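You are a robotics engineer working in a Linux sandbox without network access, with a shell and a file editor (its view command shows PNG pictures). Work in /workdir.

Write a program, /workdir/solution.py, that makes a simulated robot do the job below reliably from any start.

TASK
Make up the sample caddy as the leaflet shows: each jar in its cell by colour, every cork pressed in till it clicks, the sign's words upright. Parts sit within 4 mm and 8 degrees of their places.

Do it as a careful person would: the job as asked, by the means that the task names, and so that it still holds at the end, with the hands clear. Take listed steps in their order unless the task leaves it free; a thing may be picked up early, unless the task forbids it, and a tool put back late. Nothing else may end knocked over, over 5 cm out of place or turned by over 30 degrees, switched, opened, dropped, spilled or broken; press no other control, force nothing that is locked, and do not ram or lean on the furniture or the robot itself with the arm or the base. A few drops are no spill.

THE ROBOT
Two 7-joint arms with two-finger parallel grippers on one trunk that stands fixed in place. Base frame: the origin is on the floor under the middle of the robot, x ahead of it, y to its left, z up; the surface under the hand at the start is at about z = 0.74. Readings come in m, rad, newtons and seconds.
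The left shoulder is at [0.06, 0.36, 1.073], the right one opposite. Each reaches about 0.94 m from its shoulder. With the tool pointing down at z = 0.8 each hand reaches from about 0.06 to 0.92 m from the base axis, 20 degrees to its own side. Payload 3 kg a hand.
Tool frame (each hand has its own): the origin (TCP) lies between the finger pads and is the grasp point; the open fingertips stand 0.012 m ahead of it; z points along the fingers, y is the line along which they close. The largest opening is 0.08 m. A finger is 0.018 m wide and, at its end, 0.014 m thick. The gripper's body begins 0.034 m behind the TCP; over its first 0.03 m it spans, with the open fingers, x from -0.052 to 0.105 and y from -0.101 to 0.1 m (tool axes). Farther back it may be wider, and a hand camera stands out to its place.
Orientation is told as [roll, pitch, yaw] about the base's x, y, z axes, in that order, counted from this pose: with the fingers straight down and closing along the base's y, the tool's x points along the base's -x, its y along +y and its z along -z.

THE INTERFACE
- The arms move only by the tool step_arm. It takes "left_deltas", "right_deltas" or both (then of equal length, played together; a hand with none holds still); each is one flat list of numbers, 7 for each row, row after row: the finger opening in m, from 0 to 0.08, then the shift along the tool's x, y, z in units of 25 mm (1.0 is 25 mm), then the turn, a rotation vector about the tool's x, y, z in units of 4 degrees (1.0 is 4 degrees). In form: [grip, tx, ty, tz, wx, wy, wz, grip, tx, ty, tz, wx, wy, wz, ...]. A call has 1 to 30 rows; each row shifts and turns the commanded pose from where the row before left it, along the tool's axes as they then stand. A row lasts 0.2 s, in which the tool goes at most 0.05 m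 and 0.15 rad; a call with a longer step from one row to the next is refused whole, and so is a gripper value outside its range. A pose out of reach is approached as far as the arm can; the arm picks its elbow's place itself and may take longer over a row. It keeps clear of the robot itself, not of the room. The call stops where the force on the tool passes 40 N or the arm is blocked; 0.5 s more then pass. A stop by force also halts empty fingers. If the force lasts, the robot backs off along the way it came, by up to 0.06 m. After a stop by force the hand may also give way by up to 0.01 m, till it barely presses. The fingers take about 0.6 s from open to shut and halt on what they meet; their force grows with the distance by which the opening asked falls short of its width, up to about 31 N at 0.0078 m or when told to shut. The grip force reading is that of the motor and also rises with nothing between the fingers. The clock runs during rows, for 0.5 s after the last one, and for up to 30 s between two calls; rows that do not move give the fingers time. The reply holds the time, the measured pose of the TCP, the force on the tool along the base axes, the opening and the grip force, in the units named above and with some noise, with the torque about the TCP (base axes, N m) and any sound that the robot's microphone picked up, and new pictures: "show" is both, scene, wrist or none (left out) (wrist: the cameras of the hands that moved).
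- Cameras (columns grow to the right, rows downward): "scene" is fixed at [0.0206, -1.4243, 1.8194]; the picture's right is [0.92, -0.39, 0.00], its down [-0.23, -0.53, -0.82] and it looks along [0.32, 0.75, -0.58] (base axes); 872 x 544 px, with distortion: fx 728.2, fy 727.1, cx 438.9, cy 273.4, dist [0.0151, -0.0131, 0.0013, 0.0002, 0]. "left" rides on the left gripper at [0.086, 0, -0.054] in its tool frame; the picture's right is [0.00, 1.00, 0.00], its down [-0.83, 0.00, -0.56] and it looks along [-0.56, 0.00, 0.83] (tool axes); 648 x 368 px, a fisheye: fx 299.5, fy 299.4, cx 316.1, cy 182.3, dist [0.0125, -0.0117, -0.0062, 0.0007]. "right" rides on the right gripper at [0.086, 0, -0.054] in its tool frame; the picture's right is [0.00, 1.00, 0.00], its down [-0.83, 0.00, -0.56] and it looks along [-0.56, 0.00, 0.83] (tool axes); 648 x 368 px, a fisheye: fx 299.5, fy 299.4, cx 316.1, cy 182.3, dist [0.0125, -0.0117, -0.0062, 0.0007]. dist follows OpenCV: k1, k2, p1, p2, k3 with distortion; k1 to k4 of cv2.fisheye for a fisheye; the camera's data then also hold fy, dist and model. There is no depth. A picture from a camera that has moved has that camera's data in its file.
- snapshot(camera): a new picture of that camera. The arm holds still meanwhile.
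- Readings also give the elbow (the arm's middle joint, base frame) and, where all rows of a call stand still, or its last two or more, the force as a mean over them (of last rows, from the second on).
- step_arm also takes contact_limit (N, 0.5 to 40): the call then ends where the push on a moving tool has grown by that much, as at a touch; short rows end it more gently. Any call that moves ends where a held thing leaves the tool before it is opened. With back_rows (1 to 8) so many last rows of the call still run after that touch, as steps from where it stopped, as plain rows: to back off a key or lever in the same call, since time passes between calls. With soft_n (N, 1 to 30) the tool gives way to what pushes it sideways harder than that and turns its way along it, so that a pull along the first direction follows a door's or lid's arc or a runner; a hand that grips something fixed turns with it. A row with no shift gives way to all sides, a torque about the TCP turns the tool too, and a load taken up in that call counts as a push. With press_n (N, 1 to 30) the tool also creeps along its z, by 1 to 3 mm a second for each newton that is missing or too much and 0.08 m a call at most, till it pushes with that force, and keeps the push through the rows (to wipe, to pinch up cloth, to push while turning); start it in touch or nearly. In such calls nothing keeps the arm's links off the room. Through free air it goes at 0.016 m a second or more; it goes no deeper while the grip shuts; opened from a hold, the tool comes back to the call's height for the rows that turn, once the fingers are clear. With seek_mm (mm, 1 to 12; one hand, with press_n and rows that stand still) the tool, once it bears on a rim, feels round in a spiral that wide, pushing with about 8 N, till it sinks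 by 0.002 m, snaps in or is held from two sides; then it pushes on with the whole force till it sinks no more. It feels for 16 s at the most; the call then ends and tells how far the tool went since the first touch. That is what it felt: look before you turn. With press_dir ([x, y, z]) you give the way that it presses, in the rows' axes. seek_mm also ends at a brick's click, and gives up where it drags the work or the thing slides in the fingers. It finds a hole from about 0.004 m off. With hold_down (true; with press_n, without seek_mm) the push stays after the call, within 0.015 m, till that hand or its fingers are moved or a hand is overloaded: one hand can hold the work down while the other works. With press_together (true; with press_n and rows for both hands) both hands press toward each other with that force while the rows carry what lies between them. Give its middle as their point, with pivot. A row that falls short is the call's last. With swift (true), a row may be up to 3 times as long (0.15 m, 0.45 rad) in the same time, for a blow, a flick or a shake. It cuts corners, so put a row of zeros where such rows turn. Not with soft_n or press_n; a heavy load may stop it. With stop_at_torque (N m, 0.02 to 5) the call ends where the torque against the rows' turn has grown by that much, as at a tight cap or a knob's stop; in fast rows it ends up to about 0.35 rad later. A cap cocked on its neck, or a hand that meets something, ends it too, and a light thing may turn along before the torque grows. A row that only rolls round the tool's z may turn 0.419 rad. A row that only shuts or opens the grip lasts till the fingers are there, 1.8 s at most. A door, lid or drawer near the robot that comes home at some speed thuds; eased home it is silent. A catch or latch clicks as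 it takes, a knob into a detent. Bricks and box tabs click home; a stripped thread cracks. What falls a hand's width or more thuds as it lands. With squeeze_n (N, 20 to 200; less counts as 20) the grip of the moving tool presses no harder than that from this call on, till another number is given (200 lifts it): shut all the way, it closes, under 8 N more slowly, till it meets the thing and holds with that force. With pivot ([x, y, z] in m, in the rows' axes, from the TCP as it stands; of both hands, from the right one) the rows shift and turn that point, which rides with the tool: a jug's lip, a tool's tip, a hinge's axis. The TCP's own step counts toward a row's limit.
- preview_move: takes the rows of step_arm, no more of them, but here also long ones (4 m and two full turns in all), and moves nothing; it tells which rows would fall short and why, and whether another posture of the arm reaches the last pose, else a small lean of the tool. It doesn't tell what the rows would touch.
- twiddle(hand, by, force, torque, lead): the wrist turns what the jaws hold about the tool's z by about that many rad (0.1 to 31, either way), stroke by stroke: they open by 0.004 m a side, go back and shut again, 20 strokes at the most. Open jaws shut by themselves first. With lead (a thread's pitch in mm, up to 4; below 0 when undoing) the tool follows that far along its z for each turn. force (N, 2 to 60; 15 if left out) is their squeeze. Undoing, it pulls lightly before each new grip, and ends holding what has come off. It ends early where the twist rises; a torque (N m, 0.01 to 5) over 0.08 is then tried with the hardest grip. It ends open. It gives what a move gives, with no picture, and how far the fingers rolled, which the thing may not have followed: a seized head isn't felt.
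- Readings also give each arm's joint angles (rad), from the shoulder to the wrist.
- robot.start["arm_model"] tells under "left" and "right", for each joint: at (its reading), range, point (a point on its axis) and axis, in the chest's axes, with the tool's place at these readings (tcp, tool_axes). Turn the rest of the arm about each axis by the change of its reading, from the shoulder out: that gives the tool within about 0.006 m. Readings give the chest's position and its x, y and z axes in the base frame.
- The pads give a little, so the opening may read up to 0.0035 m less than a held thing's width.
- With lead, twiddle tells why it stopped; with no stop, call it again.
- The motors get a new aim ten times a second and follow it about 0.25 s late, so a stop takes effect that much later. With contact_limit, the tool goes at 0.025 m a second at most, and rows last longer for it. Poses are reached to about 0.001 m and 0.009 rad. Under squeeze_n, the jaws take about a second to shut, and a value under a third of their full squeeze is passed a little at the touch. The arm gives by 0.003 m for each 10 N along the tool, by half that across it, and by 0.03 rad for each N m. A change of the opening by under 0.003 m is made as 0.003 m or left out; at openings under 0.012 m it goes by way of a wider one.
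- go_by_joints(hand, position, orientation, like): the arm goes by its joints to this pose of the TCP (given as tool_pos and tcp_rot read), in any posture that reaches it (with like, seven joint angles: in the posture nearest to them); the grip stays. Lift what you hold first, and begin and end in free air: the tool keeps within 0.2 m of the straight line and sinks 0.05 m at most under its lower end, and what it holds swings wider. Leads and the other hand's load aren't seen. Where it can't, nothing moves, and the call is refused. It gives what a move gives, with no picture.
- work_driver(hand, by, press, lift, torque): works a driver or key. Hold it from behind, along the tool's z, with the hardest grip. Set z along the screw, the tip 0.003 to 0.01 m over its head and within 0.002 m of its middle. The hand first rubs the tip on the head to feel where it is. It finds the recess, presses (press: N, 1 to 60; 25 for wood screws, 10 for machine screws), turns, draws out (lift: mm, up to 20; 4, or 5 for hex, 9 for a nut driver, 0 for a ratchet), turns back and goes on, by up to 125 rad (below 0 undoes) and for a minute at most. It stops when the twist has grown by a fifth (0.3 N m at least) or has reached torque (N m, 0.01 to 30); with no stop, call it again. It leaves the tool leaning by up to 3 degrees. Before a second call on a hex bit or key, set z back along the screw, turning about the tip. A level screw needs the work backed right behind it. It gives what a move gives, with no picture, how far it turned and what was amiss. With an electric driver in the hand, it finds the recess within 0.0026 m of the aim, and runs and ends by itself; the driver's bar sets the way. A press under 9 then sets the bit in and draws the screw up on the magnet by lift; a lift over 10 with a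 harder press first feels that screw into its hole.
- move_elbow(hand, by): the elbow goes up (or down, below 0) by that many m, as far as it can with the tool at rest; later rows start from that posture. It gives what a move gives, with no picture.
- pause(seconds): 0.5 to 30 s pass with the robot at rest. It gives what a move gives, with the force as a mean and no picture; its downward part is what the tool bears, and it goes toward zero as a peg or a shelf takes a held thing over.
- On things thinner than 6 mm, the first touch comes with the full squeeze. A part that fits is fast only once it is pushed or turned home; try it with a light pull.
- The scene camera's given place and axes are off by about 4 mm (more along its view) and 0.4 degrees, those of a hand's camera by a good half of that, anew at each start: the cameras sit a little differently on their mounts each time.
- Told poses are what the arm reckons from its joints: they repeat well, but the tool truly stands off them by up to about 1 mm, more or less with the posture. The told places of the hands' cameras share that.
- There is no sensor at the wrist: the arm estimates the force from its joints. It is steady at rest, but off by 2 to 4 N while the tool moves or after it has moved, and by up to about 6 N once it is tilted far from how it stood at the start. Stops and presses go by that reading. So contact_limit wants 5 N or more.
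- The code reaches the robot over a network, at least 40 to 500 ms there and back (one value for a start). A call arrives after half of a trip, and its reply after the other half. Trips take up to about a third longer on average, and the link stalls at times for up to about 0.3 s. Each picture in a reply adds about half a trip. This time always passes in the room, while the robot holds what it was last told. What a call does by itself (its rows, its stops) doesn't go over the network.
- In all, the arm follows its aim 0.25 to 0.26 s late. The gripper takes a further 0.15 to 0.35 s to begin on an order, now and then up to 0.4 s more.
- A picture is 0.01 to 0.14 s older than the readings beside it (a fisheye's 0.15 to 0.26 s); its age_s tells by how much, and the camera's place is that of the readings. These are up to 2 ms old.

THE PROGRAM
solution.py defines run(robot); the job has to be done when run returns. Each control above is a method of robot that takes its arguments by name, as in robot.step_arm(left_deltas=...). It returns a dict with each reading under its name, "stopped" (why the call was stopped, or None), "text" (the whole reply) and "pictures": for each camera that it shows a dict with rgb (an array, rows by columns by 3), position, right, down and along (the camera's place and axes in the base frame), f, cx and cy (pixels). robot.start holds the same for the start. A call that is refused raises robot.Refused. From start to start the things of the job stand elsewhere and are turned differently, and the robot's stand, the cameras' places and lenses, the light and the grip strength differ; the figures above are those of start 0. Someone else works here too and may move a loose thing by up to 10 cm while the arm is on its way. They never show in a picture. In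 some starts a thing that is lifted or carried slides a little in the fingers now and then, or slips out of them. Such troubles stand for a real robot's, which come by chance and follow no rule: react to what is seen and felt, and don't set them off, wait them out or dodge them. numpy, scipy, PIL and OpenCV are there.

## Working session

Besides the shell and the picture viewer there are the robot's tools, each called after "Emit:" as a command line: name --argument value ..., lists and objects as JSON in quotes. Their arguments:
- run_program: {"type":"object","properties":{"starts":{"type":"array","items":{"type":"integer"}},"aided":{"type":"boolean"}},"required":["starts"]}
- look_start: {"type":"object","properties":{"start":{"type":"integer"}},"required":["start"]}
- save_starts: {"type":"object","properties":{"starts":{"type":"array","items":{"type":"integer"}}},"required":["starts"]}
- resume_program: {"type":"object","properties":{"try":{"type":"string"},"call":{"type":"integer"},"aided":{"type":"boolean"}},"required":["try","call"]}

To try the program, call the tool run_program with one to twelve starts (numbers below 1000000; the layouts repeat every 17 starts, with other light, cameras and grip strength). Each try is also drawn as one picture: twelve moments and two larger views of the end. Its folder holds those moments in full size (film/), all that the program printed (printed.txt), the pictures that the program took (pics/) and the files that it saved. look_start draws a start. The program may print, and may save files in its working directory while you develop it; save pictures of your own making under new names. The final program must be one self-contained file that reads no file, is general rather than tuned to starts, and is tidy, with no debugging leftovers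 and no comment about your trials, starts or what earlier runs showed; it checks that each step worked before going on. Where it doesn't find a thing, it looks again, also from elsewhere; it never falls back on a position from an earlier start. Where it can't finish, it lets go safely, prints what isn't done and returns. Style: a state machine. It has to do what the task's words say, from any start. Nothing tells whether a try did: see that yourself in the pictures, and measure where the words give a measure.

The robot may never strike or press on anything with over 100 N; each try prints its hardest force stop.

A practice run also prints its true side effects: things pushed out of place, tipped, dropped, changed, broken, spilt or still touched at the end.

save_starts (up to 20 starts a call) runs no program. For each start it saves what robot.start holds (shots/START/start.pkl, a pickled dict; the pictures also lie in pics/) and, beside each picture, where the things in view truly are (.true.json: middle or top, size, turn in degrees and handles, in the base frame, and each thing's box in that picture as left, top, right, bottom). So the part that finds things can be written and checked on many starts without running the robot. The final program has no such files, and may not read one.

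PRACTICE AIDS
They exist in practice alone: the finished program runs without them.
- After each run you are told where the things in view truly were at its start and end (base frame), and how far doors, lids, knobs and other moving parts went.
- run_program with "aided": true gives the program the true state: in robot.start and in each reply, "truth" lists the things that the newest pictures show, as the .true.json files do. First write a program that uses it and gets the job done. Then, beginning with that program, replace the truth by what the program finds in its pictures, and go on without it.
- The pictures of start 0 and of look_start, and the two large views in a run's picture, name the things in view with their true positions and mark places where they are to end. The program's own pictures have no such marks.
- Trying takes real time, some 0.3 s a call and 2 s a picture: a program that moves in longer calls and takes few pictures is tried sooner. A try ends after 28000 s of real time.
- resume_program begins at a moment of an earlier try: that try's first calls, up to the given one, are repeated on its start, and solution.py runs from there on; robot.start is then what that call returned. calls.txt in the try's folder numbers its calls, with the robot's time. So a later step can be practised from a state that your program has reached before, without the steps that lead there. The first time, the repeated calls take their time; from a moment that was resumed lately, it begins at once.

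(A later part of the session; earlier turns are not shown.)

```bash
cd /workdir; cat src/i_worker.py
```

```text
# ------------------------------------------------------------------ skills

class Worker:
    """The moves, looks and grips that the job is made of."""

    def __init__(self, robot):
        self.rig, self.scene = Rig(robot), Scene()
        self.left, self.right = self.rig.arms
        self.rack_grips = 0

    # ---- moving about

    def fixtures(self, *leaving_out):
        """All that a hand could run into, but for the other hand."""
        return self.scene.room + [(JAR_BOARD, pose) for pose in self.scene.boards] + self.scene.bodies(*leaving_out)

    def obstacles(self, arm):
        return self.fixtures(arm.load) + [self.rig.other(arm).hand]

    def arch(self, arm, target, floors):
        """A route up, across and down, no higher than the things in between ask for."""
        obstacles = self.obstacles(arm)
        for floor in floors:
            tops = [moved(pose, Z * max(0, floor - lowest(arm.bodies(pose)))) for pose in (arm.aim, target)]
            room = [min(gap(body, obstacles) for body in arm.bodies(pose)) for pose in tops[:1] + arm.way(tops, 0.02)]
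            if min(room) >= min(0.02, room[0] - 0.002, room[-1] - 0.002):
                break
        return tops + [target]

    def route(self, arm, target):
        """A free route to a pose; the elbow is first swung round if that eases the way."""
        obstacles = self.obstacles(arm)
        route = self.arch(arm, target, (0.80, 0.845, 0.89, 0.925))
        strain = arm.strain(route, obstacles)
        if strain > 0.2:
            high = self.arch(arm, target, (0.89, 0.925))
            eased, swivel = min((arm.strain(high, obstacles, each) + 0.05 * abs(each), each) for each in SWIVELS)
            if eased < strain - 0.15:
                arm.go(high[0])
                arm.swivel_to(swivel)
                route, strain = high[1:], eased
        if strain > 1:
            raise Trouble(f"the {arm.side} arm has no free way")
        return route

    def fly(self, arm, target, look=False):
        return arm.go(*self.route(arm, target), look=look)

    def park(self, arm):
        spot = tool_pose((0.47, 0.41 * arm.outward - 0.04, 1.02), -60 * arm.outward)
        if np.linalg.norm(origin(arm.aim) - origin(spot)) > 0.03:
            self.fly(arm, spot)

    def make_room(self, arm):
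        self.park(self.rig.other(arm))

    # ---- looking

    def viewpoint(self, arm, point, yaws, distance, steeps=(27, 40, 52, 10, -10)):
        """A free pose within reach from which the arm's camera has the point well in view, or None."""
        obstacles, blockers = self.obstacles(arm), [self.rig.other(arm).hand]
        around = point + grid((0.04, 0.04, 0), 0.02)
        for farther, steep, yaw, aside in itertools.product((0, 0.04, 0.08, 0.13, 0.2), steeps, yaws, (0, 25, -25)):
            pose = looking_at(point, yaw, distance + farther, steep)
            eye = frame(origin(pose @ arm.camera_in_tool))
            pose = eye @ turn(Z, aside) @ inverse(eye) @ pose
            if (arm.reaches(pose) and arm.stretch(pose) < 0.70 and origin(pose)[2] < 1.09
                    and arm.imagined_view(pose, blockers).shows(around).mean() > 0.75
                    and min(gap(body, obstacles) for body in arm.bodies(pose)) > 0.03 and arm.fits(pose, obstacles)):
                return pose
        return None

    def look_at(self, arm, point, yaws=(0, 30, -30), distance=0.2):
        """A look at a point, toward one of the given headings or else toward any."""
        for headings in (yaws, range(0, 360, 30)):
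            pose = self.viewpoint(arm, point, headings, distance)
            if pose is not None:
                return self.fly(arm, pose, look=True)
        raise Trouble(f"the {arm.side} hand finds no place to look from")

    def look_about(self, arm, point, distance=0.27):
        """Two looks at a point from different sides."""
        toward = heading(point - arm.shoulder)
        return [view for side in (-1, 1)
                for view in self.look_at(arm, point, [toward + side * off for off in (40, 25, 10, 70)], distance)]

    def look_over(self, manner):
        """Both cameras sweep the table, in one of several manners."""
        near, far, height, yaw, lean = SWEEPS[manner % len(SWEEPS)]
        views = []
        for x, y in ((near, 0.12), (far, 0.12), (far, 0.40), (near, 0.40)):
            targets = {self.left: tool_pose((x, y, height), yaw, lean, 180 + yaw),
                       self.right: tool_pose((x, y - 0.54, height), yaw, lean, 180 + yaw)}
            views += self.rig.travel({arm: self.route(arm, pose) for arm, pose in targets.items()}, look=True)
        return views

    def look_over_side(self, arm, manner):
        """One camera sweeps its own side and the middle, from lower down."""
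        near, far, height, yaw, lean = SWEEPS[manner % len(SWEEPS)]
        arm.opening = 0.08
        return [view for x, y in ((near, 0.02), (far, 0.02), (far + 0.04, 0.36), (near, 0.36))
                for view in self.fly(arm, tool_pose((x, y * arm.outward, height - 0.04), yaw, lean, 180 + yaw), True)]

    def watch(self, arm, part):
        """A look from the idle hand, if it is free to, at a part over the caddy; tied to the caddy's place."""
        watcher, caddy = self.rig.other(arm), self.scene.caddy
        normal = heading(part.pose[:3, 1])
        yaws = [yaw for yaw in (normal + off for off in (-45, 45, 135, -135, -30, 30, -60, 60))
                if math.sin(math.radians(yaw)) * watcher.outward < 0]
        yaws.sort(key=lambda yaw: math.cos(math.radians(yaw)) < 0)
        pose = None if watcher.load else self.viewpoint(watcher, apply(part.pose, (0, 0, 0.01)), yaws, 0.22, (52, 40))
        if pose is None:
            return []
        view, = self.fly(watcher, pose, look=True)
        others = self.scene.near(caddy)
        seen = settle(CADDY, caddy.pose, [view], 0.005, others=others)[1]
        seen = fit(CADDY, seen, [view], np.array([0.001] * 3 + [0.1] * 3), others=others)
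        view.camera = caddy.pose @ inverse(seen) @ view.camera
        return [view]

    # ---- taking

    def can_grasp(self, arm, grasp, opening, thing, least=0.002):
        obstacles = self.fixtures(thing, arm.load)
        return (arm.reaches(grasp, backed(grasp), moved(grasp, 0.04 * Z))
                and all(gap(arm.bodies(backed(grasp, back), opening)[0], obstacles) > least for back in (0, 0.02, 0.05))
                and arm.fits(grasp, obstacles))

    def close_on(self, arm, thing, grasp, widths):
        """Goes from nearby onto the grasp and shuts the fingers."""
        opening = arm.opening
        arm.go(backed(grasp, 0.03))
        there = arm.creep(grasp)
        if there:
            arm.jaws(0.0)
        if not there or not widths[0] < arm.width < widths[1]:
            arm.jaws(opening)
            arm.go(backed(arm.aim))
            raise thing.missed("did not come between the fingers")
        hold = inverse(arm.pose) @ thing.pose
        arm.take(thing, centred_hold(thing.shape, hold) if isinstance(thing, Part) else hold)

    def take_from_rack(self, thing, grip, widths):
        arm, scene = self.right, self.scene
        arm.opening = 0.032
        scene.see_rack(self.look_at(arm, origin(thing.pose @ grip)))
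        scene.see_rack(self.fly(arm, backed(thing.pose @ grip), look=True))
        self.close_on(arm, thing, thing.pose @ grip, widths)

    def draw_out(self, arm, height):
        arm.load.in_rack = None
        if not arm.creep(moved(arm.aim, height * Z), 15):
            raise Trouble(f"the {arm.load.name} does not come free")

    def slide_rack(self, spots):
        """Slides the rack from spot to spot, by its front divider if that is in it, or else by a rail."""
        arm, scene, rack = self.right, self.scene, self.scene.rack
        self.free(arm)
        if scene.dividers[1].in_rack is not None:
            self.take_from_rack(scene.dividers[1], face_grip((0, 0, 0.033), 180), PLATE_WIDTHS)
        else:
            holds = [face_grip((x, y, 0.0135), 180) for x in (0, 0.05, -0.05) for y in (-0.135, -0.09)]
            holds = [grip for grip in holds if self.can_grasp(arm, rack.pose @ grip, 0.032, rack)] or holds
            self.rack_grips += 1
            self.take_from_rack(rack, holds[(self.rack_grips - 1) % len(holds)], (0.012, 0.022))
            self.rack_grips -= 1
        arm.take(rack, inverse(arm.pose) @ rack.pose)
        slid = all(arm.creep(moved(arm.aim, (spot - origin(rack.pose)) * (1, 1, 0)), 20) for spot in spots)
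        scene.set_rack(levelled(rack.pose, BOARD))
        arm.release(0.032)
        scene.see_rack(arm.go(backed(arm.aim), look=True))
        if not slid or np.linalg.norm(origin(rack.pose) - spots[-1]) > 0.015:
            raise Trouble("the rack does not slide")

    def way_for_rack(self, arm, thing):
        """Spots along which the rack can slide, so that a hand gets at a thing that lies on it or by it; or None."""
        scene, start = self.scene, self.scene.rack.pose
        aboard = scene.on_rack(thing)
        others = [(JAR_BOARD, pose) for pose in scene.boards]
        others += [each.body for each in (scene.caddy, scene.leaflet, *scene.jars.values(), *scene.loose_corks, thing)
                   if each.sure and not scene.on_rack(each)]
        least = [min(0.003, gap(scene.rack.body, [other]) - 0.001) for other in others]
        shifts = [(x, y) for x in (0, -0.04, -0.05, -0.07, -0.10, -0.14) for y in np.arange(-4, 5) * 0.04]
        shifts.sort(key=lambda each: math.hypot(each[0] + 0.08 * aboard, each[1]))
        try:
            scene.set_rack(moved(start, -Z))
            grip, opening = (None, None) if aboard else self.any_grip(arm, thing)
            for x, y in (each for each in shifts if (each[0] if aboard else any(each) and grip is not None)):
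                trail = [origin(start) + y * Y, origin(start) + (x, y, 0)]
                swept = [placed(start, spot) for leg in zip([origin(start)] + trail, trail) for spot in np.linspace(*leg, 6)]
                scene.set_rack(swept[-1])
                if (apply(swept[-1], RACK.skin)[:, 1].min() > scene.area[2] - 0.03
                        and all(gap((RACK, pose), [other]) > room for pose in swept for other, room in zip(others, least))
                        and (aboard or self.can_grasp(arm, thing.pose @ grip, opening, thing, 0.005))):
                    return trail
        finally:
            scene.set_rack(start)
        return None

    def any_grip(self, arm, thing):
        return self.round_grip(arm, thing) or self.cramped_grip(arm, thing) or (None, None)

    def round_grip(self, arm, thing, must_stand=False):
        """The plainest (grip, opening) that takes a jar or a cork, or None; at best one that can stand it up."""
        shape, pose = thing.body
        grips = [grip for grip in round_grips(shape, pose) if arm.stretch(pose @ grip) < 0.705 and arm.reaches(pose @ grip)]
        if angle(pose[:3, 2], Z) < 40:
            usual = -45 * arm.outward
            grips.sort(key=lambda grip: angle(grip[:3, 2], -Z) + 0.04 * abs(wrapped(heading(-(pose @ grip)[:3, 0]) - usual)))
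        standing = [grip for grip in grips if can_stand(shape, grip)]
        for group, least in itertools.product([standing] + [grips] * (not must_stand), (0.005, 0.002)):
            for grip in group:
                if self.can_grasp(arm, pose @ grip, width_in(shape, grip) + 0.016, thing, least):
                    return grip, width_in(shape, grip) + 0.016
        return None

    def cramped_grip(self, arm, thing):
        """A (grip, opening) for a thing that is far off or hemmed in: the likeliest grips of each kind are bent to fit."""
        (shape, pose), obstacles = thing.body, self.fixtures(thing)

        def cost(changes, plain):
            grip = bent_grip(plain, changes)
            room = gap(arm.bodies(pose @ grip, width_in(shape, grip) + 0.009)[0], obstacles)
            return (0.0005 * changes @ changes - min(room, 0.007) + 200 * max(0, arm.stretch(pose @ grip) - 0.708) ** 2
                    + 0.0005 * max(0, abs(arm.wrist_turn(pose @ grip)) - 140))

        kinds = collections.defaultdict(list)
        for plain, tip, skew in itertools.product(round_grips(shape, pose), (0.7, -0.7), (0.7, -0.7)):
            changes = np.array([tip, 0, skew, 0, 1])
            if arm.stretch(pose @ bent_grip(plain, changes)) < 0.725:
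                kinds[by_its_ends(plain), arm.wrist_turn(pose @ plain) > 0].append((changes, plain))
        trials = [trial for kind in kinds.values() for trial in sorted(kind, key=lambda trial: cost(*trial))[:3]]
        trials = [(minimize(cost, changes, (plain,), "Powell", bounds=[(-1, 1)] * 5,
                            options=dict(xtol=0.1, ftol=0.02, maxfev=160)).x, plain) for changes, plain in trials]
        for changes, plain in sorted(trials, key=lambda trial: cost(*trial)):
            grip = bent_grip(plain, changes)
            if self.can_grasp(arm, pose @ grip, width_in(shape, grip) + 0.009, thing):
                return grip, width_in(shape, grip) + 0.009
        return None

    def take_round(self, arm, thing):
        """Measures a jar or a cork from close by, if need be from two sides, and takes it."""
        views = []
        for _ in range(4):
            grip, opening = self.any_grip(arm, thing)
            if grip is None:
                break
            before, arm.opening = thing.pose, 0.08
            views = views[-1:] + self.fly(arm, backed(thing.pose @ grip), look=True)
            if not self.scene.see_round(thing, views) and len(views) < 2:
                toward = heading(-arm.aim[:3, 0])
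                views += self.look_at(arm, thing.centre, [toward + off for off in (60, -60, 40, -40, 20, -20, 0)], 0.17)
                self.scene.see_round(thing, views)
                continue
            thing.pose = spun_like(thing.pose, before)
            if (angle(thing.pose[:3, 2], before[:3, 2]) < 12
                    and self.can_grasp(arm, thing.pose @ grip, opening, thing, 0.0)):
                arm.opening = opening
                self.close_on(arm, thing, thing.pose @ grip, (0.017, opening - 0.006))
                return
        raise thing.missed("offers no grip")

    def pass_sign(self, taker):
        """Hands the sign over; it stays in whichever hand is idle until its turn comes."""
        giver, sign = self.rig.other(taker), self.scene.sign
        self.park(taker)
        self.fly(giver, shift(0.46, 0, 0.90) @ turn(Z, -90) @ inverse(giver.hold))
        taker.opening = 0.03
        views = self.look_at(taker, sign.centre, [-yaw * taker.outward for yaw in (45, 30, 60)])
        poses = [giver.pose @ turn(Y, swing) @ giver.hold for swing in range(-20, 21, 2)]
        pose = search(SIGN, poses, views, grid((0.002, 0.012, 0.012), 0.002))[1]
        pose = fit(SIGN, pose, views, np.array([0.002, 0.003, 0.003, 2, 0.3, 0.3]))
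        if match(SIGN, pose, views)[0] < 0.35:
            raise Trouble("the sign is not seen in the hand")
        giver.take(sign, inverse(giver.pose) @ pose)
        grasp = pose @ usual_grip(SIGN, taker.outward)
        taker.go(backed(grasp, 0.1))
        self.close_on(taker, sign, grasp, PLATE_WIDTHS)
        giver.release(0.03)
        giver.go(backed(giver.aim))

    def free(self, arm):
        """Makes an arm ready for work."""
        if arm.load is self.scene.sign:
            self.pass_sign(self.rig.other(arm))
        self.make_room(arm)

    # ---- putting

    def spare_spots(self, arm, thing, room):
        """A few spots of bare table for a thing, on the arm's side."""
        spots = free_spots(self.scene.overview, (0.32, 0.66, -0.55, 0.55), (room, room), (0.45, 0.27 * arm.outward))
        for shape, pose in self.scene.bodies(thing):
            spots = spots[shape.distance(apply(inverse(pose), spots)) > room + 0.025]
        return spots[::25][:5]

    def set_down(self, arm):
        """Sets the load down on a free spot: upright or nearly so if the hand can get it there, or else lying."""
        thing = arm.load
        obstacles = self.obstacles(arm)
        for tilt, spot in itertools.product(STANDING_TILTS + (90, 105, 120), self.spare_spots(arm, thing, 0.035)):
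            tool = setting_pose(thing.shape, arm.hold, tilt)
            for pose in sorted((frame(spot) @ turn(Z, yaw) @ tool for yaw in range(0, 360, 30)), key=arm.effort):
                if (arm.reaches(pose, backed(pose)) and gap(arm.bodies(pose, arm.width + 0.012)[0], obstacles) > 0.003
                        and arm.fits(pose, obstacles) and (tilt < 45 or self.can_right(arm, pose @ arm.hold))):
                    self.fly(arm, moved(pose, 0.015 * Z))
                    arm.creep(moved(pose, -0.001 * Z), 6)
                    arm.release(arm.width + 0.012)
                    arm.go(backed(arm.aim, 0.07))
                    thing.seen_at(frame(spot) if tilt < 45 else thing.pose)
                    return
        raise Trouble(f"there is no place to set the {thing.name} down")

    def can_right(self, arm, pose):
        """Whether the load, if it is round and laid down like this, can then be taken so as to stand it up."""
        shape = arm.load.shape
        return (shape not in (JAR, CORK) or angle(pose[:3, 2], Z) > 100
                or self.round_grip(arm, Thing(arm.load.name, shape, pose), must_stand=True) is not None)

    def seat_of(self, arm, part):
        """The part's seat in the caddy, or None; a round part is turned so that the hand has the most room."""
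        if part.shape is SPOON and abs(arm.hold[1, 0]) > 0.7:
            seats = [part.seat @ turn(Z, spin) for spin in (0, 180, 20, -20, 160, -160, 45, -45, 135, -135, 90, -90)]
            return next((seat for seat in seats if self.can_grasp(
                arm, self.scene.caddy.pose @ seat @ inverse(arm.hold), 0.02, part, 0.0)), None)
        if part.shape not in (JAR, CORK):
            return part.seat
        if angle(arm.hold[:3, 2], -Z) > 25:
            return None
        obstacles = self.fixtures(part, self.scene.jars[part.colour])
        options = []
        for spin in range(0, 360, 15):
            seat = part.seat @ turn(Z, spin)
            tool = self.scene.caddy.pose @ seat @ inverse(arm.hold)
            if arm.reaches(tool, moved(tool, 0.06 * Z)):
                room = gap(arm.bodies(tool, arm.width + 0.008)[0], obstacles)
                if room > -0.001:
                    options.append((0.0003 * arm.effort(tool) - min(room, 0.003), spin, seat, tool))
        return next((seat for _, _, seat, tool in sorted(options) if arm.fits(tool, obstacles)), None)

    def square_up(self, arm, part):
        """Presses a divider on the caddy's rim, which rights it if it has swung in the fingers and shows how it is held."""
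        x, y = CAVITY_MIDDLE
        spot = (x, CAVITY_Y[1] + 0.008) if part.shape is LONG_DIVIDER else (CAVITY_X[1] + 0.012, y)
        on_rim = self.scene.caddy.pose @ placed(part.seat, (*spot, CADDY_TOP)) @ inverse(arm.hold)
        self.scene.see_caddy(self.fly(arm, moved(on_rim, 0.03 * Z), look=True))
        arm.creep(moved(on_rim, -0.006 * Z), 8)
        arm.press(12, [arm.aim] * 8)
        arm.take(part, inverse(arm.pose) @ levelled(part.pose, TABLE + CADDY_TOP))

    def hover(self, arm, part, seat):
        """Holds the part over its seat, measures it and the caddy, and gives the tool's pose with the part home."""
        scene = self.scene
        views = self.fly(arm, scene.caddy.pose @ shift(0, 0, part.entry + 0.03) @ seat @ inverse(arm.hold), look=True)
        scene.see_caddy(views)
        if part is scene.sign:
            views += self.watch(arm, part)
        arm.take(part, inverse(arm.pose) @ scene.see_load(arm, views))
        return scene.caddy.pose @ seat @ inverse(arm.hold)

    def line_up(self, arm, pose):
        """Comes down to just over a pose, in steps that each make up for the last one's miss."""
        for above in (0.015, 0.010, 0.006):
            arm.steer(moved(pose, above * Z))

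    def start_in_slot(self, arm, part, home):
        """Starts a plate in its slot: one corner first, then along to the slot's end, then level."""
        end = np.sign(origin(inverse(arm.hold))[0]) * part.shape.length / 2
        on_rim = moved(home, part.entry * Z) @ arm.hold

        def tool(along, aside, depth, tilt):
            corner = shift(end + np.sign(end) * along, aside, -depth)
            return on_rim @ corner @ turn(Y, np.sign(end) * tilt) @ shift(-end, 0, 0) @ inverse(arm.hold)

        self.line_up(arm, tool(-0.004, 0, 0, 5))
        for aside in np.array([0, 6, -6, 12, -12, 3, -3, 9, -9, 18, -18, 15, -15]) / 1e4:
            arm.steer(tool(-0.004, aside, -0.002, 5))
            if arm.creep(moved(arm.aim, -0.008 * Z), 6, 0.0012):
                break
            arm.go(moved(arm.aim, origin(tool(-0.004, aside, -0.005, 5)) - origin(arm.pose)))
        else:
            raise Trouble(f"the {part.name} does not find its slot")
        found = inverse(tool(-0.004, aside, 0.006, 5)) @ arm.aim
        for tilt in (5, 2.5, 0):
            arm.creep(tool(0.0012, aside, 0.006, tilt) @ found, 12, 0.002)

    def sink(self, arm, part, home):
        """Lowers the held part toward its seat, and feels for the way in if it stops short."""
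        def height():
            return origin(arm.pose)[2] - origin(home)[2]

        deepest, enough = DEPTHS[part.shape]
        arm.creep(moved(arm.aim, Z * (deepest - height())), 6)
        if part.shape in DIVIDERS and height() > part.entry + 0.003:
            raise Trouble(f"the {part.name} has slid in the fingers")
        if height() > enough:
            arm.press(9, [arm.aim] * 2, seek_mm=2 if part.shape in DIVIDERS else 3)
        if height() > enough:
            raise Trouble(f"the {part.name} does not go in")

    def tamp(self, arm, part, force):
        """Presses on a part's top with shut fingers; gives the top's height over its due one."""
        def on_top():
            top = apply(self.scene.caddy.pose @ part.seat, (0, 0, part.shape.height))
            return tool_pose(top + FINGERTIPS * Z, heading(-arm.aim[:3, 0]))

        self.scene.see_caddy(self.fly(arm, moved(on_top(), Z * 0.035), look=True))
        over = on_top()
        arm.jaws(0.0)
        arm.creep(moved(over, Z * -0.003), 6)
        arm.press(force, [arm.aim] * 8)
        if part.shape is CORK and not self.rig.clicked:
            arm.creep(moved(arm.aim, Z * -0.006), 10)
        height = origin(arm.pose)[2] - origin(over)[2]
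        arm.go(moved(arm.aim, Z * 0.05))
        return height
```

```bash
cd /workdir; cat src/b_shapes.py src/h_scene.py
```

```text
# ------------------------------------------------------------------ shapes

def box(xs, ys, zs):
    return np.array([sorted(xs), sorted(ys), sorted(zs)], float).T


def path(*corners):
    return list(zip(corners, corners[1:]))


def rectangle(xs, ys, z):
    (x0, x1), (y0, y1) = xs, ys
    return path((x0, y0, z), (x1, y0, z), (x1, y1, z), (x0, y1, z), (x0, y0, z))


def box_edges(solid):
    """The top rim and the upright edges of a box that stands on something."""
    xs, ys, (bottom, top) = solid.T
    return rectangle(xs, ys, top) + [((x, y, bottom), (x, y, top)) for x in xs for y in ys]


def circle(x, y, z, radius):
    return path(*[(x + radius * math.cos(a), y + radius * math.sin(a), z)
                  for a in np.linspace(0, 2 * math.pi, 17)])


def along_lines(lines, step):
    """Points spread over straight lines, and the direction of the line at each."""
    points, directions = [np.zeros((0, 3))], [np.zeros((0, 3))]
    for start, end in np.array(lines, float).reshape(-1, 2, 3):
        count = max(1, round(np.linalg.norm(end - start) / step))
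        points.append(start + np.outer(np.arange(1, count + 1) / (count + 1), end - start))
        directions.append(np.tile(unit(end - start), (count, 1)))
    return np.vstack(points), np.vstack(directions)


class Blocks:
    """A shape made of boxes, with the straight edges that show in a picture."""

    def __init__(self, boxes, lines=(), step=0.005):
        self.boxes = np.array(boxes)
        self.points, self.directions = along_lines(lines, step)
        low, high = self.boxes[:, 0].min(0), self.boxes[:, 1].max(0)
        self.centre, self.radius = (low + high) / 2, np.linalg.norm(high - low) / 2

    def skin(self):
        wires = sum((box_edges(b) + rectangle(*b.T[:2], b[0, 2]) for b in self.boxes), [])
        return np.vstack([along_lines(wires, 0.012)[0], [start for start, _ in wires]])

    def outline(self, eye):
        shown = ~self.hides(self.points, eye, -0.0002)
        return self.points[shown], self.directions[shown]

    def hides(self, points, eye, margin):
        rays = (eye - points)[:, None] + 1e-12
        low = (self.boxes[:, 0] - margin - points[:, None]) / rays
        high = (self.boxes[:, 1] + margin - points[:, None]) / rays
        enter, leave = np.minimum(low, high).max(2), np.maximum(low, high).min(2)
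        return ((enter < leave) & (leave > 0) & (leave < 1)).any(1)

    def distance(self, points):
        out = np.maximum(self.boxes[:, 0] - points[:, None], points[:, None] - self.boxes[:, 1])
        return (np.linalg.norm(np.maximum(out, 0), axis=2) + np.minimum(out.max(2), 0)).min(1)


class Plate(Blocks):
    """A thin plate that stands on its long edge, along x; it shows its rim, or edge-on both faces."""

    def __init__(self, length, height, bevel=0.0):
        self.length, self.height = length, height
        super().__init__([box((-length / 2, length / 2), (-0.0015, 0.0015), (0, height))])
        self.centre = np.array([0, 0, height / 2])
        rim = path(*[(x * length / 2, 0, z * height)
                     for x, z in ((-1, 0), (1, 0), (1, 1), (-1, 1), (-1, 0))])
        self.points, self.directions = along_lines(rim, 0.003)
        self.normals = np.cross(Y, self.directions)
        self.corners = Blocks(self.boxes, [((x, 0.001, max(z, bevel)), (x, -0.001, max(z, bevel)))
                                           for (x, _, z), _ in rim], 0.0002)

    def outline(self, eye):
        side = 0.0015 * Y * np.sign(eye[1])
        facing = ((eye - self.points) * self.normals).sum(1, keepdims=True) > 0
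        points = self.points + np.where(facing, -side, side)
        if abs(eye[1]) > 0.01:
            return points, self.directions
        facing = facing[:, 0]
        corners, across = self.corners.outline(eye)
        return (np.vstack([self.points[facing] + 0.0015 * Y, self.points[facing] - 0.0015 * Y, corners]),
                np.vstack([self.directions[facing]] * 2 + [across]))


class Figure(Blocks):
    """How a flat thing shows when it lies: its rim in several pieces, and lines along which it is marked or plain.

    All are given as chains of (x, z) corners.
    """

    def __init__(self, thickness, pieces, marked, plain, step=0.003):
        def lines(chains):
            return [line for chain in chains for line in path(*[(x, 0, z) for x, z in chain])]

        x, _, z = np.reshape(lines(sum(pieces, [])), (-1, 3)).T
        solid = box((x.min(), x.max()), (-thickness / 2, thickness / 2), (0, z.max()))
        super().__init__([solid], lines(sum(pieces, [])), step)
        self.pieces = [Figure(thickness, [piece], [], [], step) for piece in pieces] if pieces[1:] else []
        self.marked, self.plain = (along_lines(lines(chains), 0.003)[0] for chains in (marked, plain))

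    def outline(self, eye):
        return self.points, self.directions


class Lathe:
    """A round shape about z, given by its profile and the rings (radius, height) that show."""

    def __init__(self, profile, rings, step=0.003):
        self.radii, self.heights = np.array(profile, float).T
        self.height, self.width = self.heights[-1], 2 * self.radii.max()
        self.centre = np.array([0, 0, self.height / 2])
        self.radius = math.hypot(self.height, self.width) / 2
        flank, slope = along_lines(path(*[(r, 0, z) for r, z in profile]), step)
        steep = slope[:, 2] > 0.6
        self.flank, self.slope = flank[steep], slope[steep]
        spots = np.array([(r, z, a) for r, z in rings
                          for a in np.arange(0, 2 * math.pi - 1e-6, 2 * math.pi / round(5 * r / step))])
        r, z, a = spots.T
        self.points = np.c_[r * np.cos(a), r * np.sin(a), z]
        self.directions = np.c_[-np.sin(a), np.cos(a), 0 * a]
        self.skin = np.array([start for r, z in profile for start, _ in circle(0, 0, z, r)])

    def outline(self, eye):
        (r, _, z), (dr, _, dz) = self.flank.T, self.slope.T
        cosine = (r + dr / dz * (eye[2] - z)) / (math.hypot(eye[0], eye[1]) + 1e-9)
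        r, z, dr, dz, cosine = (np.tile(v[abs(cosine) < 0.9], 2) for v in (r, z, dr, dz, cosine))
        a = math.atan2(eye[1], eye[0]) + np.arccos(cosine) * np.repeat([1, -1], len(r) // 2)
        points = np.vstack([self.points, np.c_[r * np.cos(a), r * np.sin(a), z]])
        directions = np.vstack([self.directions, np.c_[dr * np.cos(a), dr * np.sin(a), dz]])
        shown = ~self.hides(points, eye, -0.0003)
        return points[shown], directions[shown]

    def hides(self, points, eye, margin):
        rays = unit(eye - points)
        nearest = ((self.centre - points) * rays).sum(1, keepdims=True)
        steps = np.maximum(nearest - self.radius, 0) + self.radius * np.linspace(0.04, 2, 20)
        probes = points[:, None] + steps[..., None] * rays[:, None]
        return (self.distance(probes) < margin).any(1)

    def distance(self, points):
        z = points[..., 2]
        out = np.hypot(points[..., 0], points[..., 1]) - np.interp(z, self.heights, self.radii)
        beyond = np.maximum(-z, z - self.height)
        return np.where((out > 0) & (beyond > 0), np.hypot(out, beyond), np.maximum(out, beyond))


def lowest(bodies):
    return min(apply(pose, shape.skin)[:, 2].min() for shape, pose in bodies)


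def gap(body, others):
    """The least distance between a (shape, pose) pair and other such pairs, 0.05 m at most."""
    shape, pose = body
    least = 0.05
    for other, other_pose in others:
        relative = inverse(pose) @ other_pose
        if shape.distance(apply(relative, other.centre)[None])[0] < other.radius + least:
            least = min(least, shape.distance(apply(relative, other.skin)).min(),
                        other.distance(apply(inverse(relative), shape.skin)).min())
    return least


# ------------------------------------------------------------------ what stands where

class Stage(enum.Enum):
    LOOSE = enum.auto()
    PUT_IN = enum.auto()
    PRESSED = enum.auto()
    DONE = enum.auto()


class Part(Thing):
    """A thing that goes into the caddy: its seat there, and how far above it it first meets a rim."""

    def __init__(self, name, shape, seat, entry, colour=None, in_rack=None):
        super().__init__(name, shape)
        self.seat, self.entry, self.colour = seat, entry, colour
        self.rack_seat = self.in_rack = in_rack
        self.stage = Stage.LOOSE
        self.searches = self.blind_looks = self.hard_grips = self.set_downs = self.shifts = 0
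        self.insertions = self.presses = 0


def cell(colour):
    column, row = CELLS[colour]
    x, y = CAVITY_MIDDLE
    return shift(x + (1 - column) * CELL_PITCH, y + (0.5 - row) * CELL_PITCH, CADDY_FLOOR)


class Scene:
    """What is known of the table, and the looks that keep it true."""

    def __init__(self):
        self.caddy, self.rack, self.leaflet = Thing("caddy", CADDY), Thing("rack", RACK), Thing("leaflet", LEAFLET)
        middle = shift(*CAVITY_MIDDLE, CADDY_FLOOR)
        self.dividers = [Part("long divider", LONG_DIVIDER, middle, 0.030, in_rack=shift(0, -0.045, 0))]
        for name, side, y in (("first", -1, -0.135), ("second", 1, -0.09)):
            seat = middle @ shift(side * CELL_PITCH / 2, 0, 0) @ turn(Z, -90)
            self.dividers.append(Part(f"{name} short divider", SHORT_DIVIDER, seat, 0.030, in_rack=shift(0, y, 0)))
        self.jars = {colour: Part(f"{colour} jar", JAR, cell(colour), 0.040, colour) for colour in CELLS}
        self.corks = [Part(f"cork of the {colour} jar", CORK, cell(colour) @ ON_JAR, 0.009, colour) for colour in CELLS]
        self.spoon = Part("spoon", SPOON, shift(*SPOON_HOLE, CADDY_FLOOR), 0.030, in_rack=shift(0.15, -0.05, 0))
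        self.sign = Part("sign", SIGN, shift(*SLOT_MIDDLE, CADDY_FLOOR), 0.030, in_rack=np.eye(4))
        self.parts = [*self.dividers, *self.jars.values(), *self.corks, self.spoon, self.sign]
        self.loose_corks, self.room, self.boards = [], [], []
        self.area, self.overview = None, []
        self.empty_spots = []

    def bodies(self, *leaving_out):
        """All things of known place, as (shape, pose) pairs."""
        things = [self.caddy, self.rack, self.leaflet, *self.parts, *self.loose_corks]
        return [thing.body for thing in things if thing.sure and thing not in leaving_out]

    def near(self, thing):
        """The bodies that could hide a thing."""
        return [(shape, pose) for shape, pose in self.bodies(thing)
                if shape.distance(apply(inverse(pose), thing.centre[None]))[0] < thing.shape.radius + 0.06]

    def ground_under(self, spot, margin):
        """The heights at which something may stand at a spot."""
        inside = -min(JAR_BOARD.distance(apply(inverse(pose), [(*spot[:2], TABLE + 0.004)]))[0]
                      for pose in self.boards + [self.rack.pose])
        return [BOARD] if inside > 0.0039 else [TABLE, BOARD] if inside > -margin else [TABLE]

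    def on_rack(self, thing):
        return JAR_BOARD.distance(apply(inverse(self.rack.pose), [(*thing.centre[:2], TABLE + 0.004)]))[0] < 0

    def set_caddy(self, pose):
        for part in self.parts:
            if part.stage is not Stage.LOOSE:
                part.pose = pose @ inverse(self.caddy.pose) @ part.pose
        self.caddy.seen_at(pose)

    def set_rack(self, pose):
        self.rack.seen_at(pose)
        for part in self.parts:
            if part.in_rack is not None:
                part.seen_at(pose @ part.in_rack)

    def see_caddy(self, views):
        score, pose = settle(CADDY, self.caddy.pose, views, 0.008, (-2, 0, 2), self.near(self.caddy))
        if score < 0.45:
            raise self.caddy.missed("is not where it was")
        self.set_caddy(pose)

    def see_rack(self, views):
        score, pose = settle(RACK, self.rack.pose, views, 0.012, (-3, 0, 3), self.near(self.rack))
        if score < 0.4:
            raise self.rack.missed("is not where it was")
        self.set_rack(pose)

    def see_surroundings(self, part, views):
        """Measures the caddy or the rack if a fallen part is near it, and does not hide it."""
        for thing, see in ((self.caddy, self.see_caddy), (self.rack, self.see_rack)):
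            if gap(part.body, [thing.body]) < 0.05:
                with contextlib.suppress(Trouble):
                    see(views)
                thing.sure = True

    def see_leaflet(self, views):
        others = self.bodies(self.leaflet)
        if self.leaflet.sure:
            score, pose = settle(LEAFLET, self.leaflet.pose, views, 0.012, others=others)
        else:
            score, pose = find_leaflet(views, self.area, origin(self.rack.pose)[0] + 0.015, others)
        if score > 0.5:
            self.leaflet.seen_at(pose)

    def see_jar(self, jar, views):
        score, pose = find_jar(jar.colour, views, self.area)
        if score > ROUND_MATCH:
            jar.seen_at(pose)

    def doubt(self, shape, pose):
        """A finding counts for less where a hand has already found nothing."""
        return 0.08 * sum(np.linalg.norm(apply(pose, shape.centre) - spot) < 0.02 for spot in self.empty_spots)

    def see_corks(self, views):
        """Adds the corks that the pictures show to the loose ones."""
        found = distinct((score - self.doubt(CORK, pose), pose) for score, pose in find_corks(views, self.area, self.bodies()))
        self.loose_corks += [Thing("cork", CORK, pose) for score, pose in found if score > ROUND_MATCH]

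    def see_fallen(self, part, views, spot, reach):
        """Finds a plate or the spoon about a spot, and turns its frame so that its y points upward."""
        shape, others = part.shape, self.bodies(part) + [(JAR_BOARD, pose) for pose in self.boards]
        twins = [apply(pose, shape.centre) for other, pose in others if other is shape]
        likely = [part.pose] if part.sure else [self.rack.pose @ part.rack_seat, self.caddy.pose @ part.seat]
        score, pose = best((score - self.doubt(shape, pose), pose)
                           for score, pose in find_fallen(shape, likely, spot, reach, views, others)
                           if all(np.linalg.norm(apply(pose, shape.centre) - twin) > 0.01 for twin in twins))
        if score < max(0.4, 0.55 - 0.025 * part.blind_looks):
            part.blind_looks += 1
            raise part.missed("is not found")
        part.seen_at(pose @ turn(Z, 180 * (pose[2, 1] < 0)))

    def see_round(self, thing, views):
        """Measures a loose jar or cork; tells whether it stands plainly upright."""
        shape, others, foot = thing.shape, self.near(thing), lowest([thing.body])
        grounds = self.ground_under(thing.centre, 0.03) + [foot] * bool(foot > BOARD + 0.004)
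        score, pose = find_round(shape, thing.centre, views, 0.016, others, grounds)
        if (score < ROUND_MATCH or gap((shape, pose), others) < -0.006
                or colour_share(shape, pose, views, thing.colour if shape is JAR else "tan") < 0.2):
            self.empty_spots.append(thing.centre)
            raise thing.missed("is not where it was")
        centre = apply(pose, shape.centre)
        standing = best(settle(shape, shift(*centre[:2], height), views, 0.006, others=others)
                        for height in self.ground_under(centre, 0.008))
        upright = angle(pose[:3, 2], Z) < 12 and standing[0] > score - 0.06
        thing.seen_at(standing[1] if upright else pose)
        return upright

    def see_load(self, arm, views):
        """The load's pose as the pictures show it.

        It can slide and swing in the fingers. From one side that is hard to tell, so it is
        believed only on strong evidence, or once the part has failed to go in.
        """
        part, tool, others = arm.load, arm.pose, self.near(arm.load)
        shape, axes = part.shape, tool[:3, :3]

        def refined(poses, offsets, freedom):
            pose = fit(shape, search(shape, poses, views, offsets, others)[1], views, np.array(freedom), axes, others)
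            return match(shape, pose, views, others=others)[0], pose

        two_sides = len(views) > 1
        along = 0.003 if shape in DIVIDERS else 0.0002 if shape in (CORK, SPOON) else 0.002
        score, pose = refined([tool @ arm.hold], grid((1.5 * along, 0.002, 0), 0.001) @ axes.T,
                              (along, 0.001, 0.0006, 0.3, 0.3, 0.3))
        if shape not in DIVIDERS and (part.insertions or shape is not SPOON):
            middle = tool @ shift(0, (inverse(tool) @ pose - arm.hold)[1, 3], 0)
            slides = (grid((0.010, 0, 0.012), 0.001) @ axes.T if two_sides else
                      np.outer(np.arange(-8 if part.insertions else 0, 14), -0.001 * Z))
            slid = refined([middle @ turn(Y, swing) @ arm.hold for swing in sorted(range(-24, 25, 2), key=abs)],
                           slides, (along, 0.001, 0.001, 0.3, 1, 0.3))
            if slid[0] > score + (0.06 if two_sides or part.insertions else 0.22):
                return slid[1]
        return pose
```

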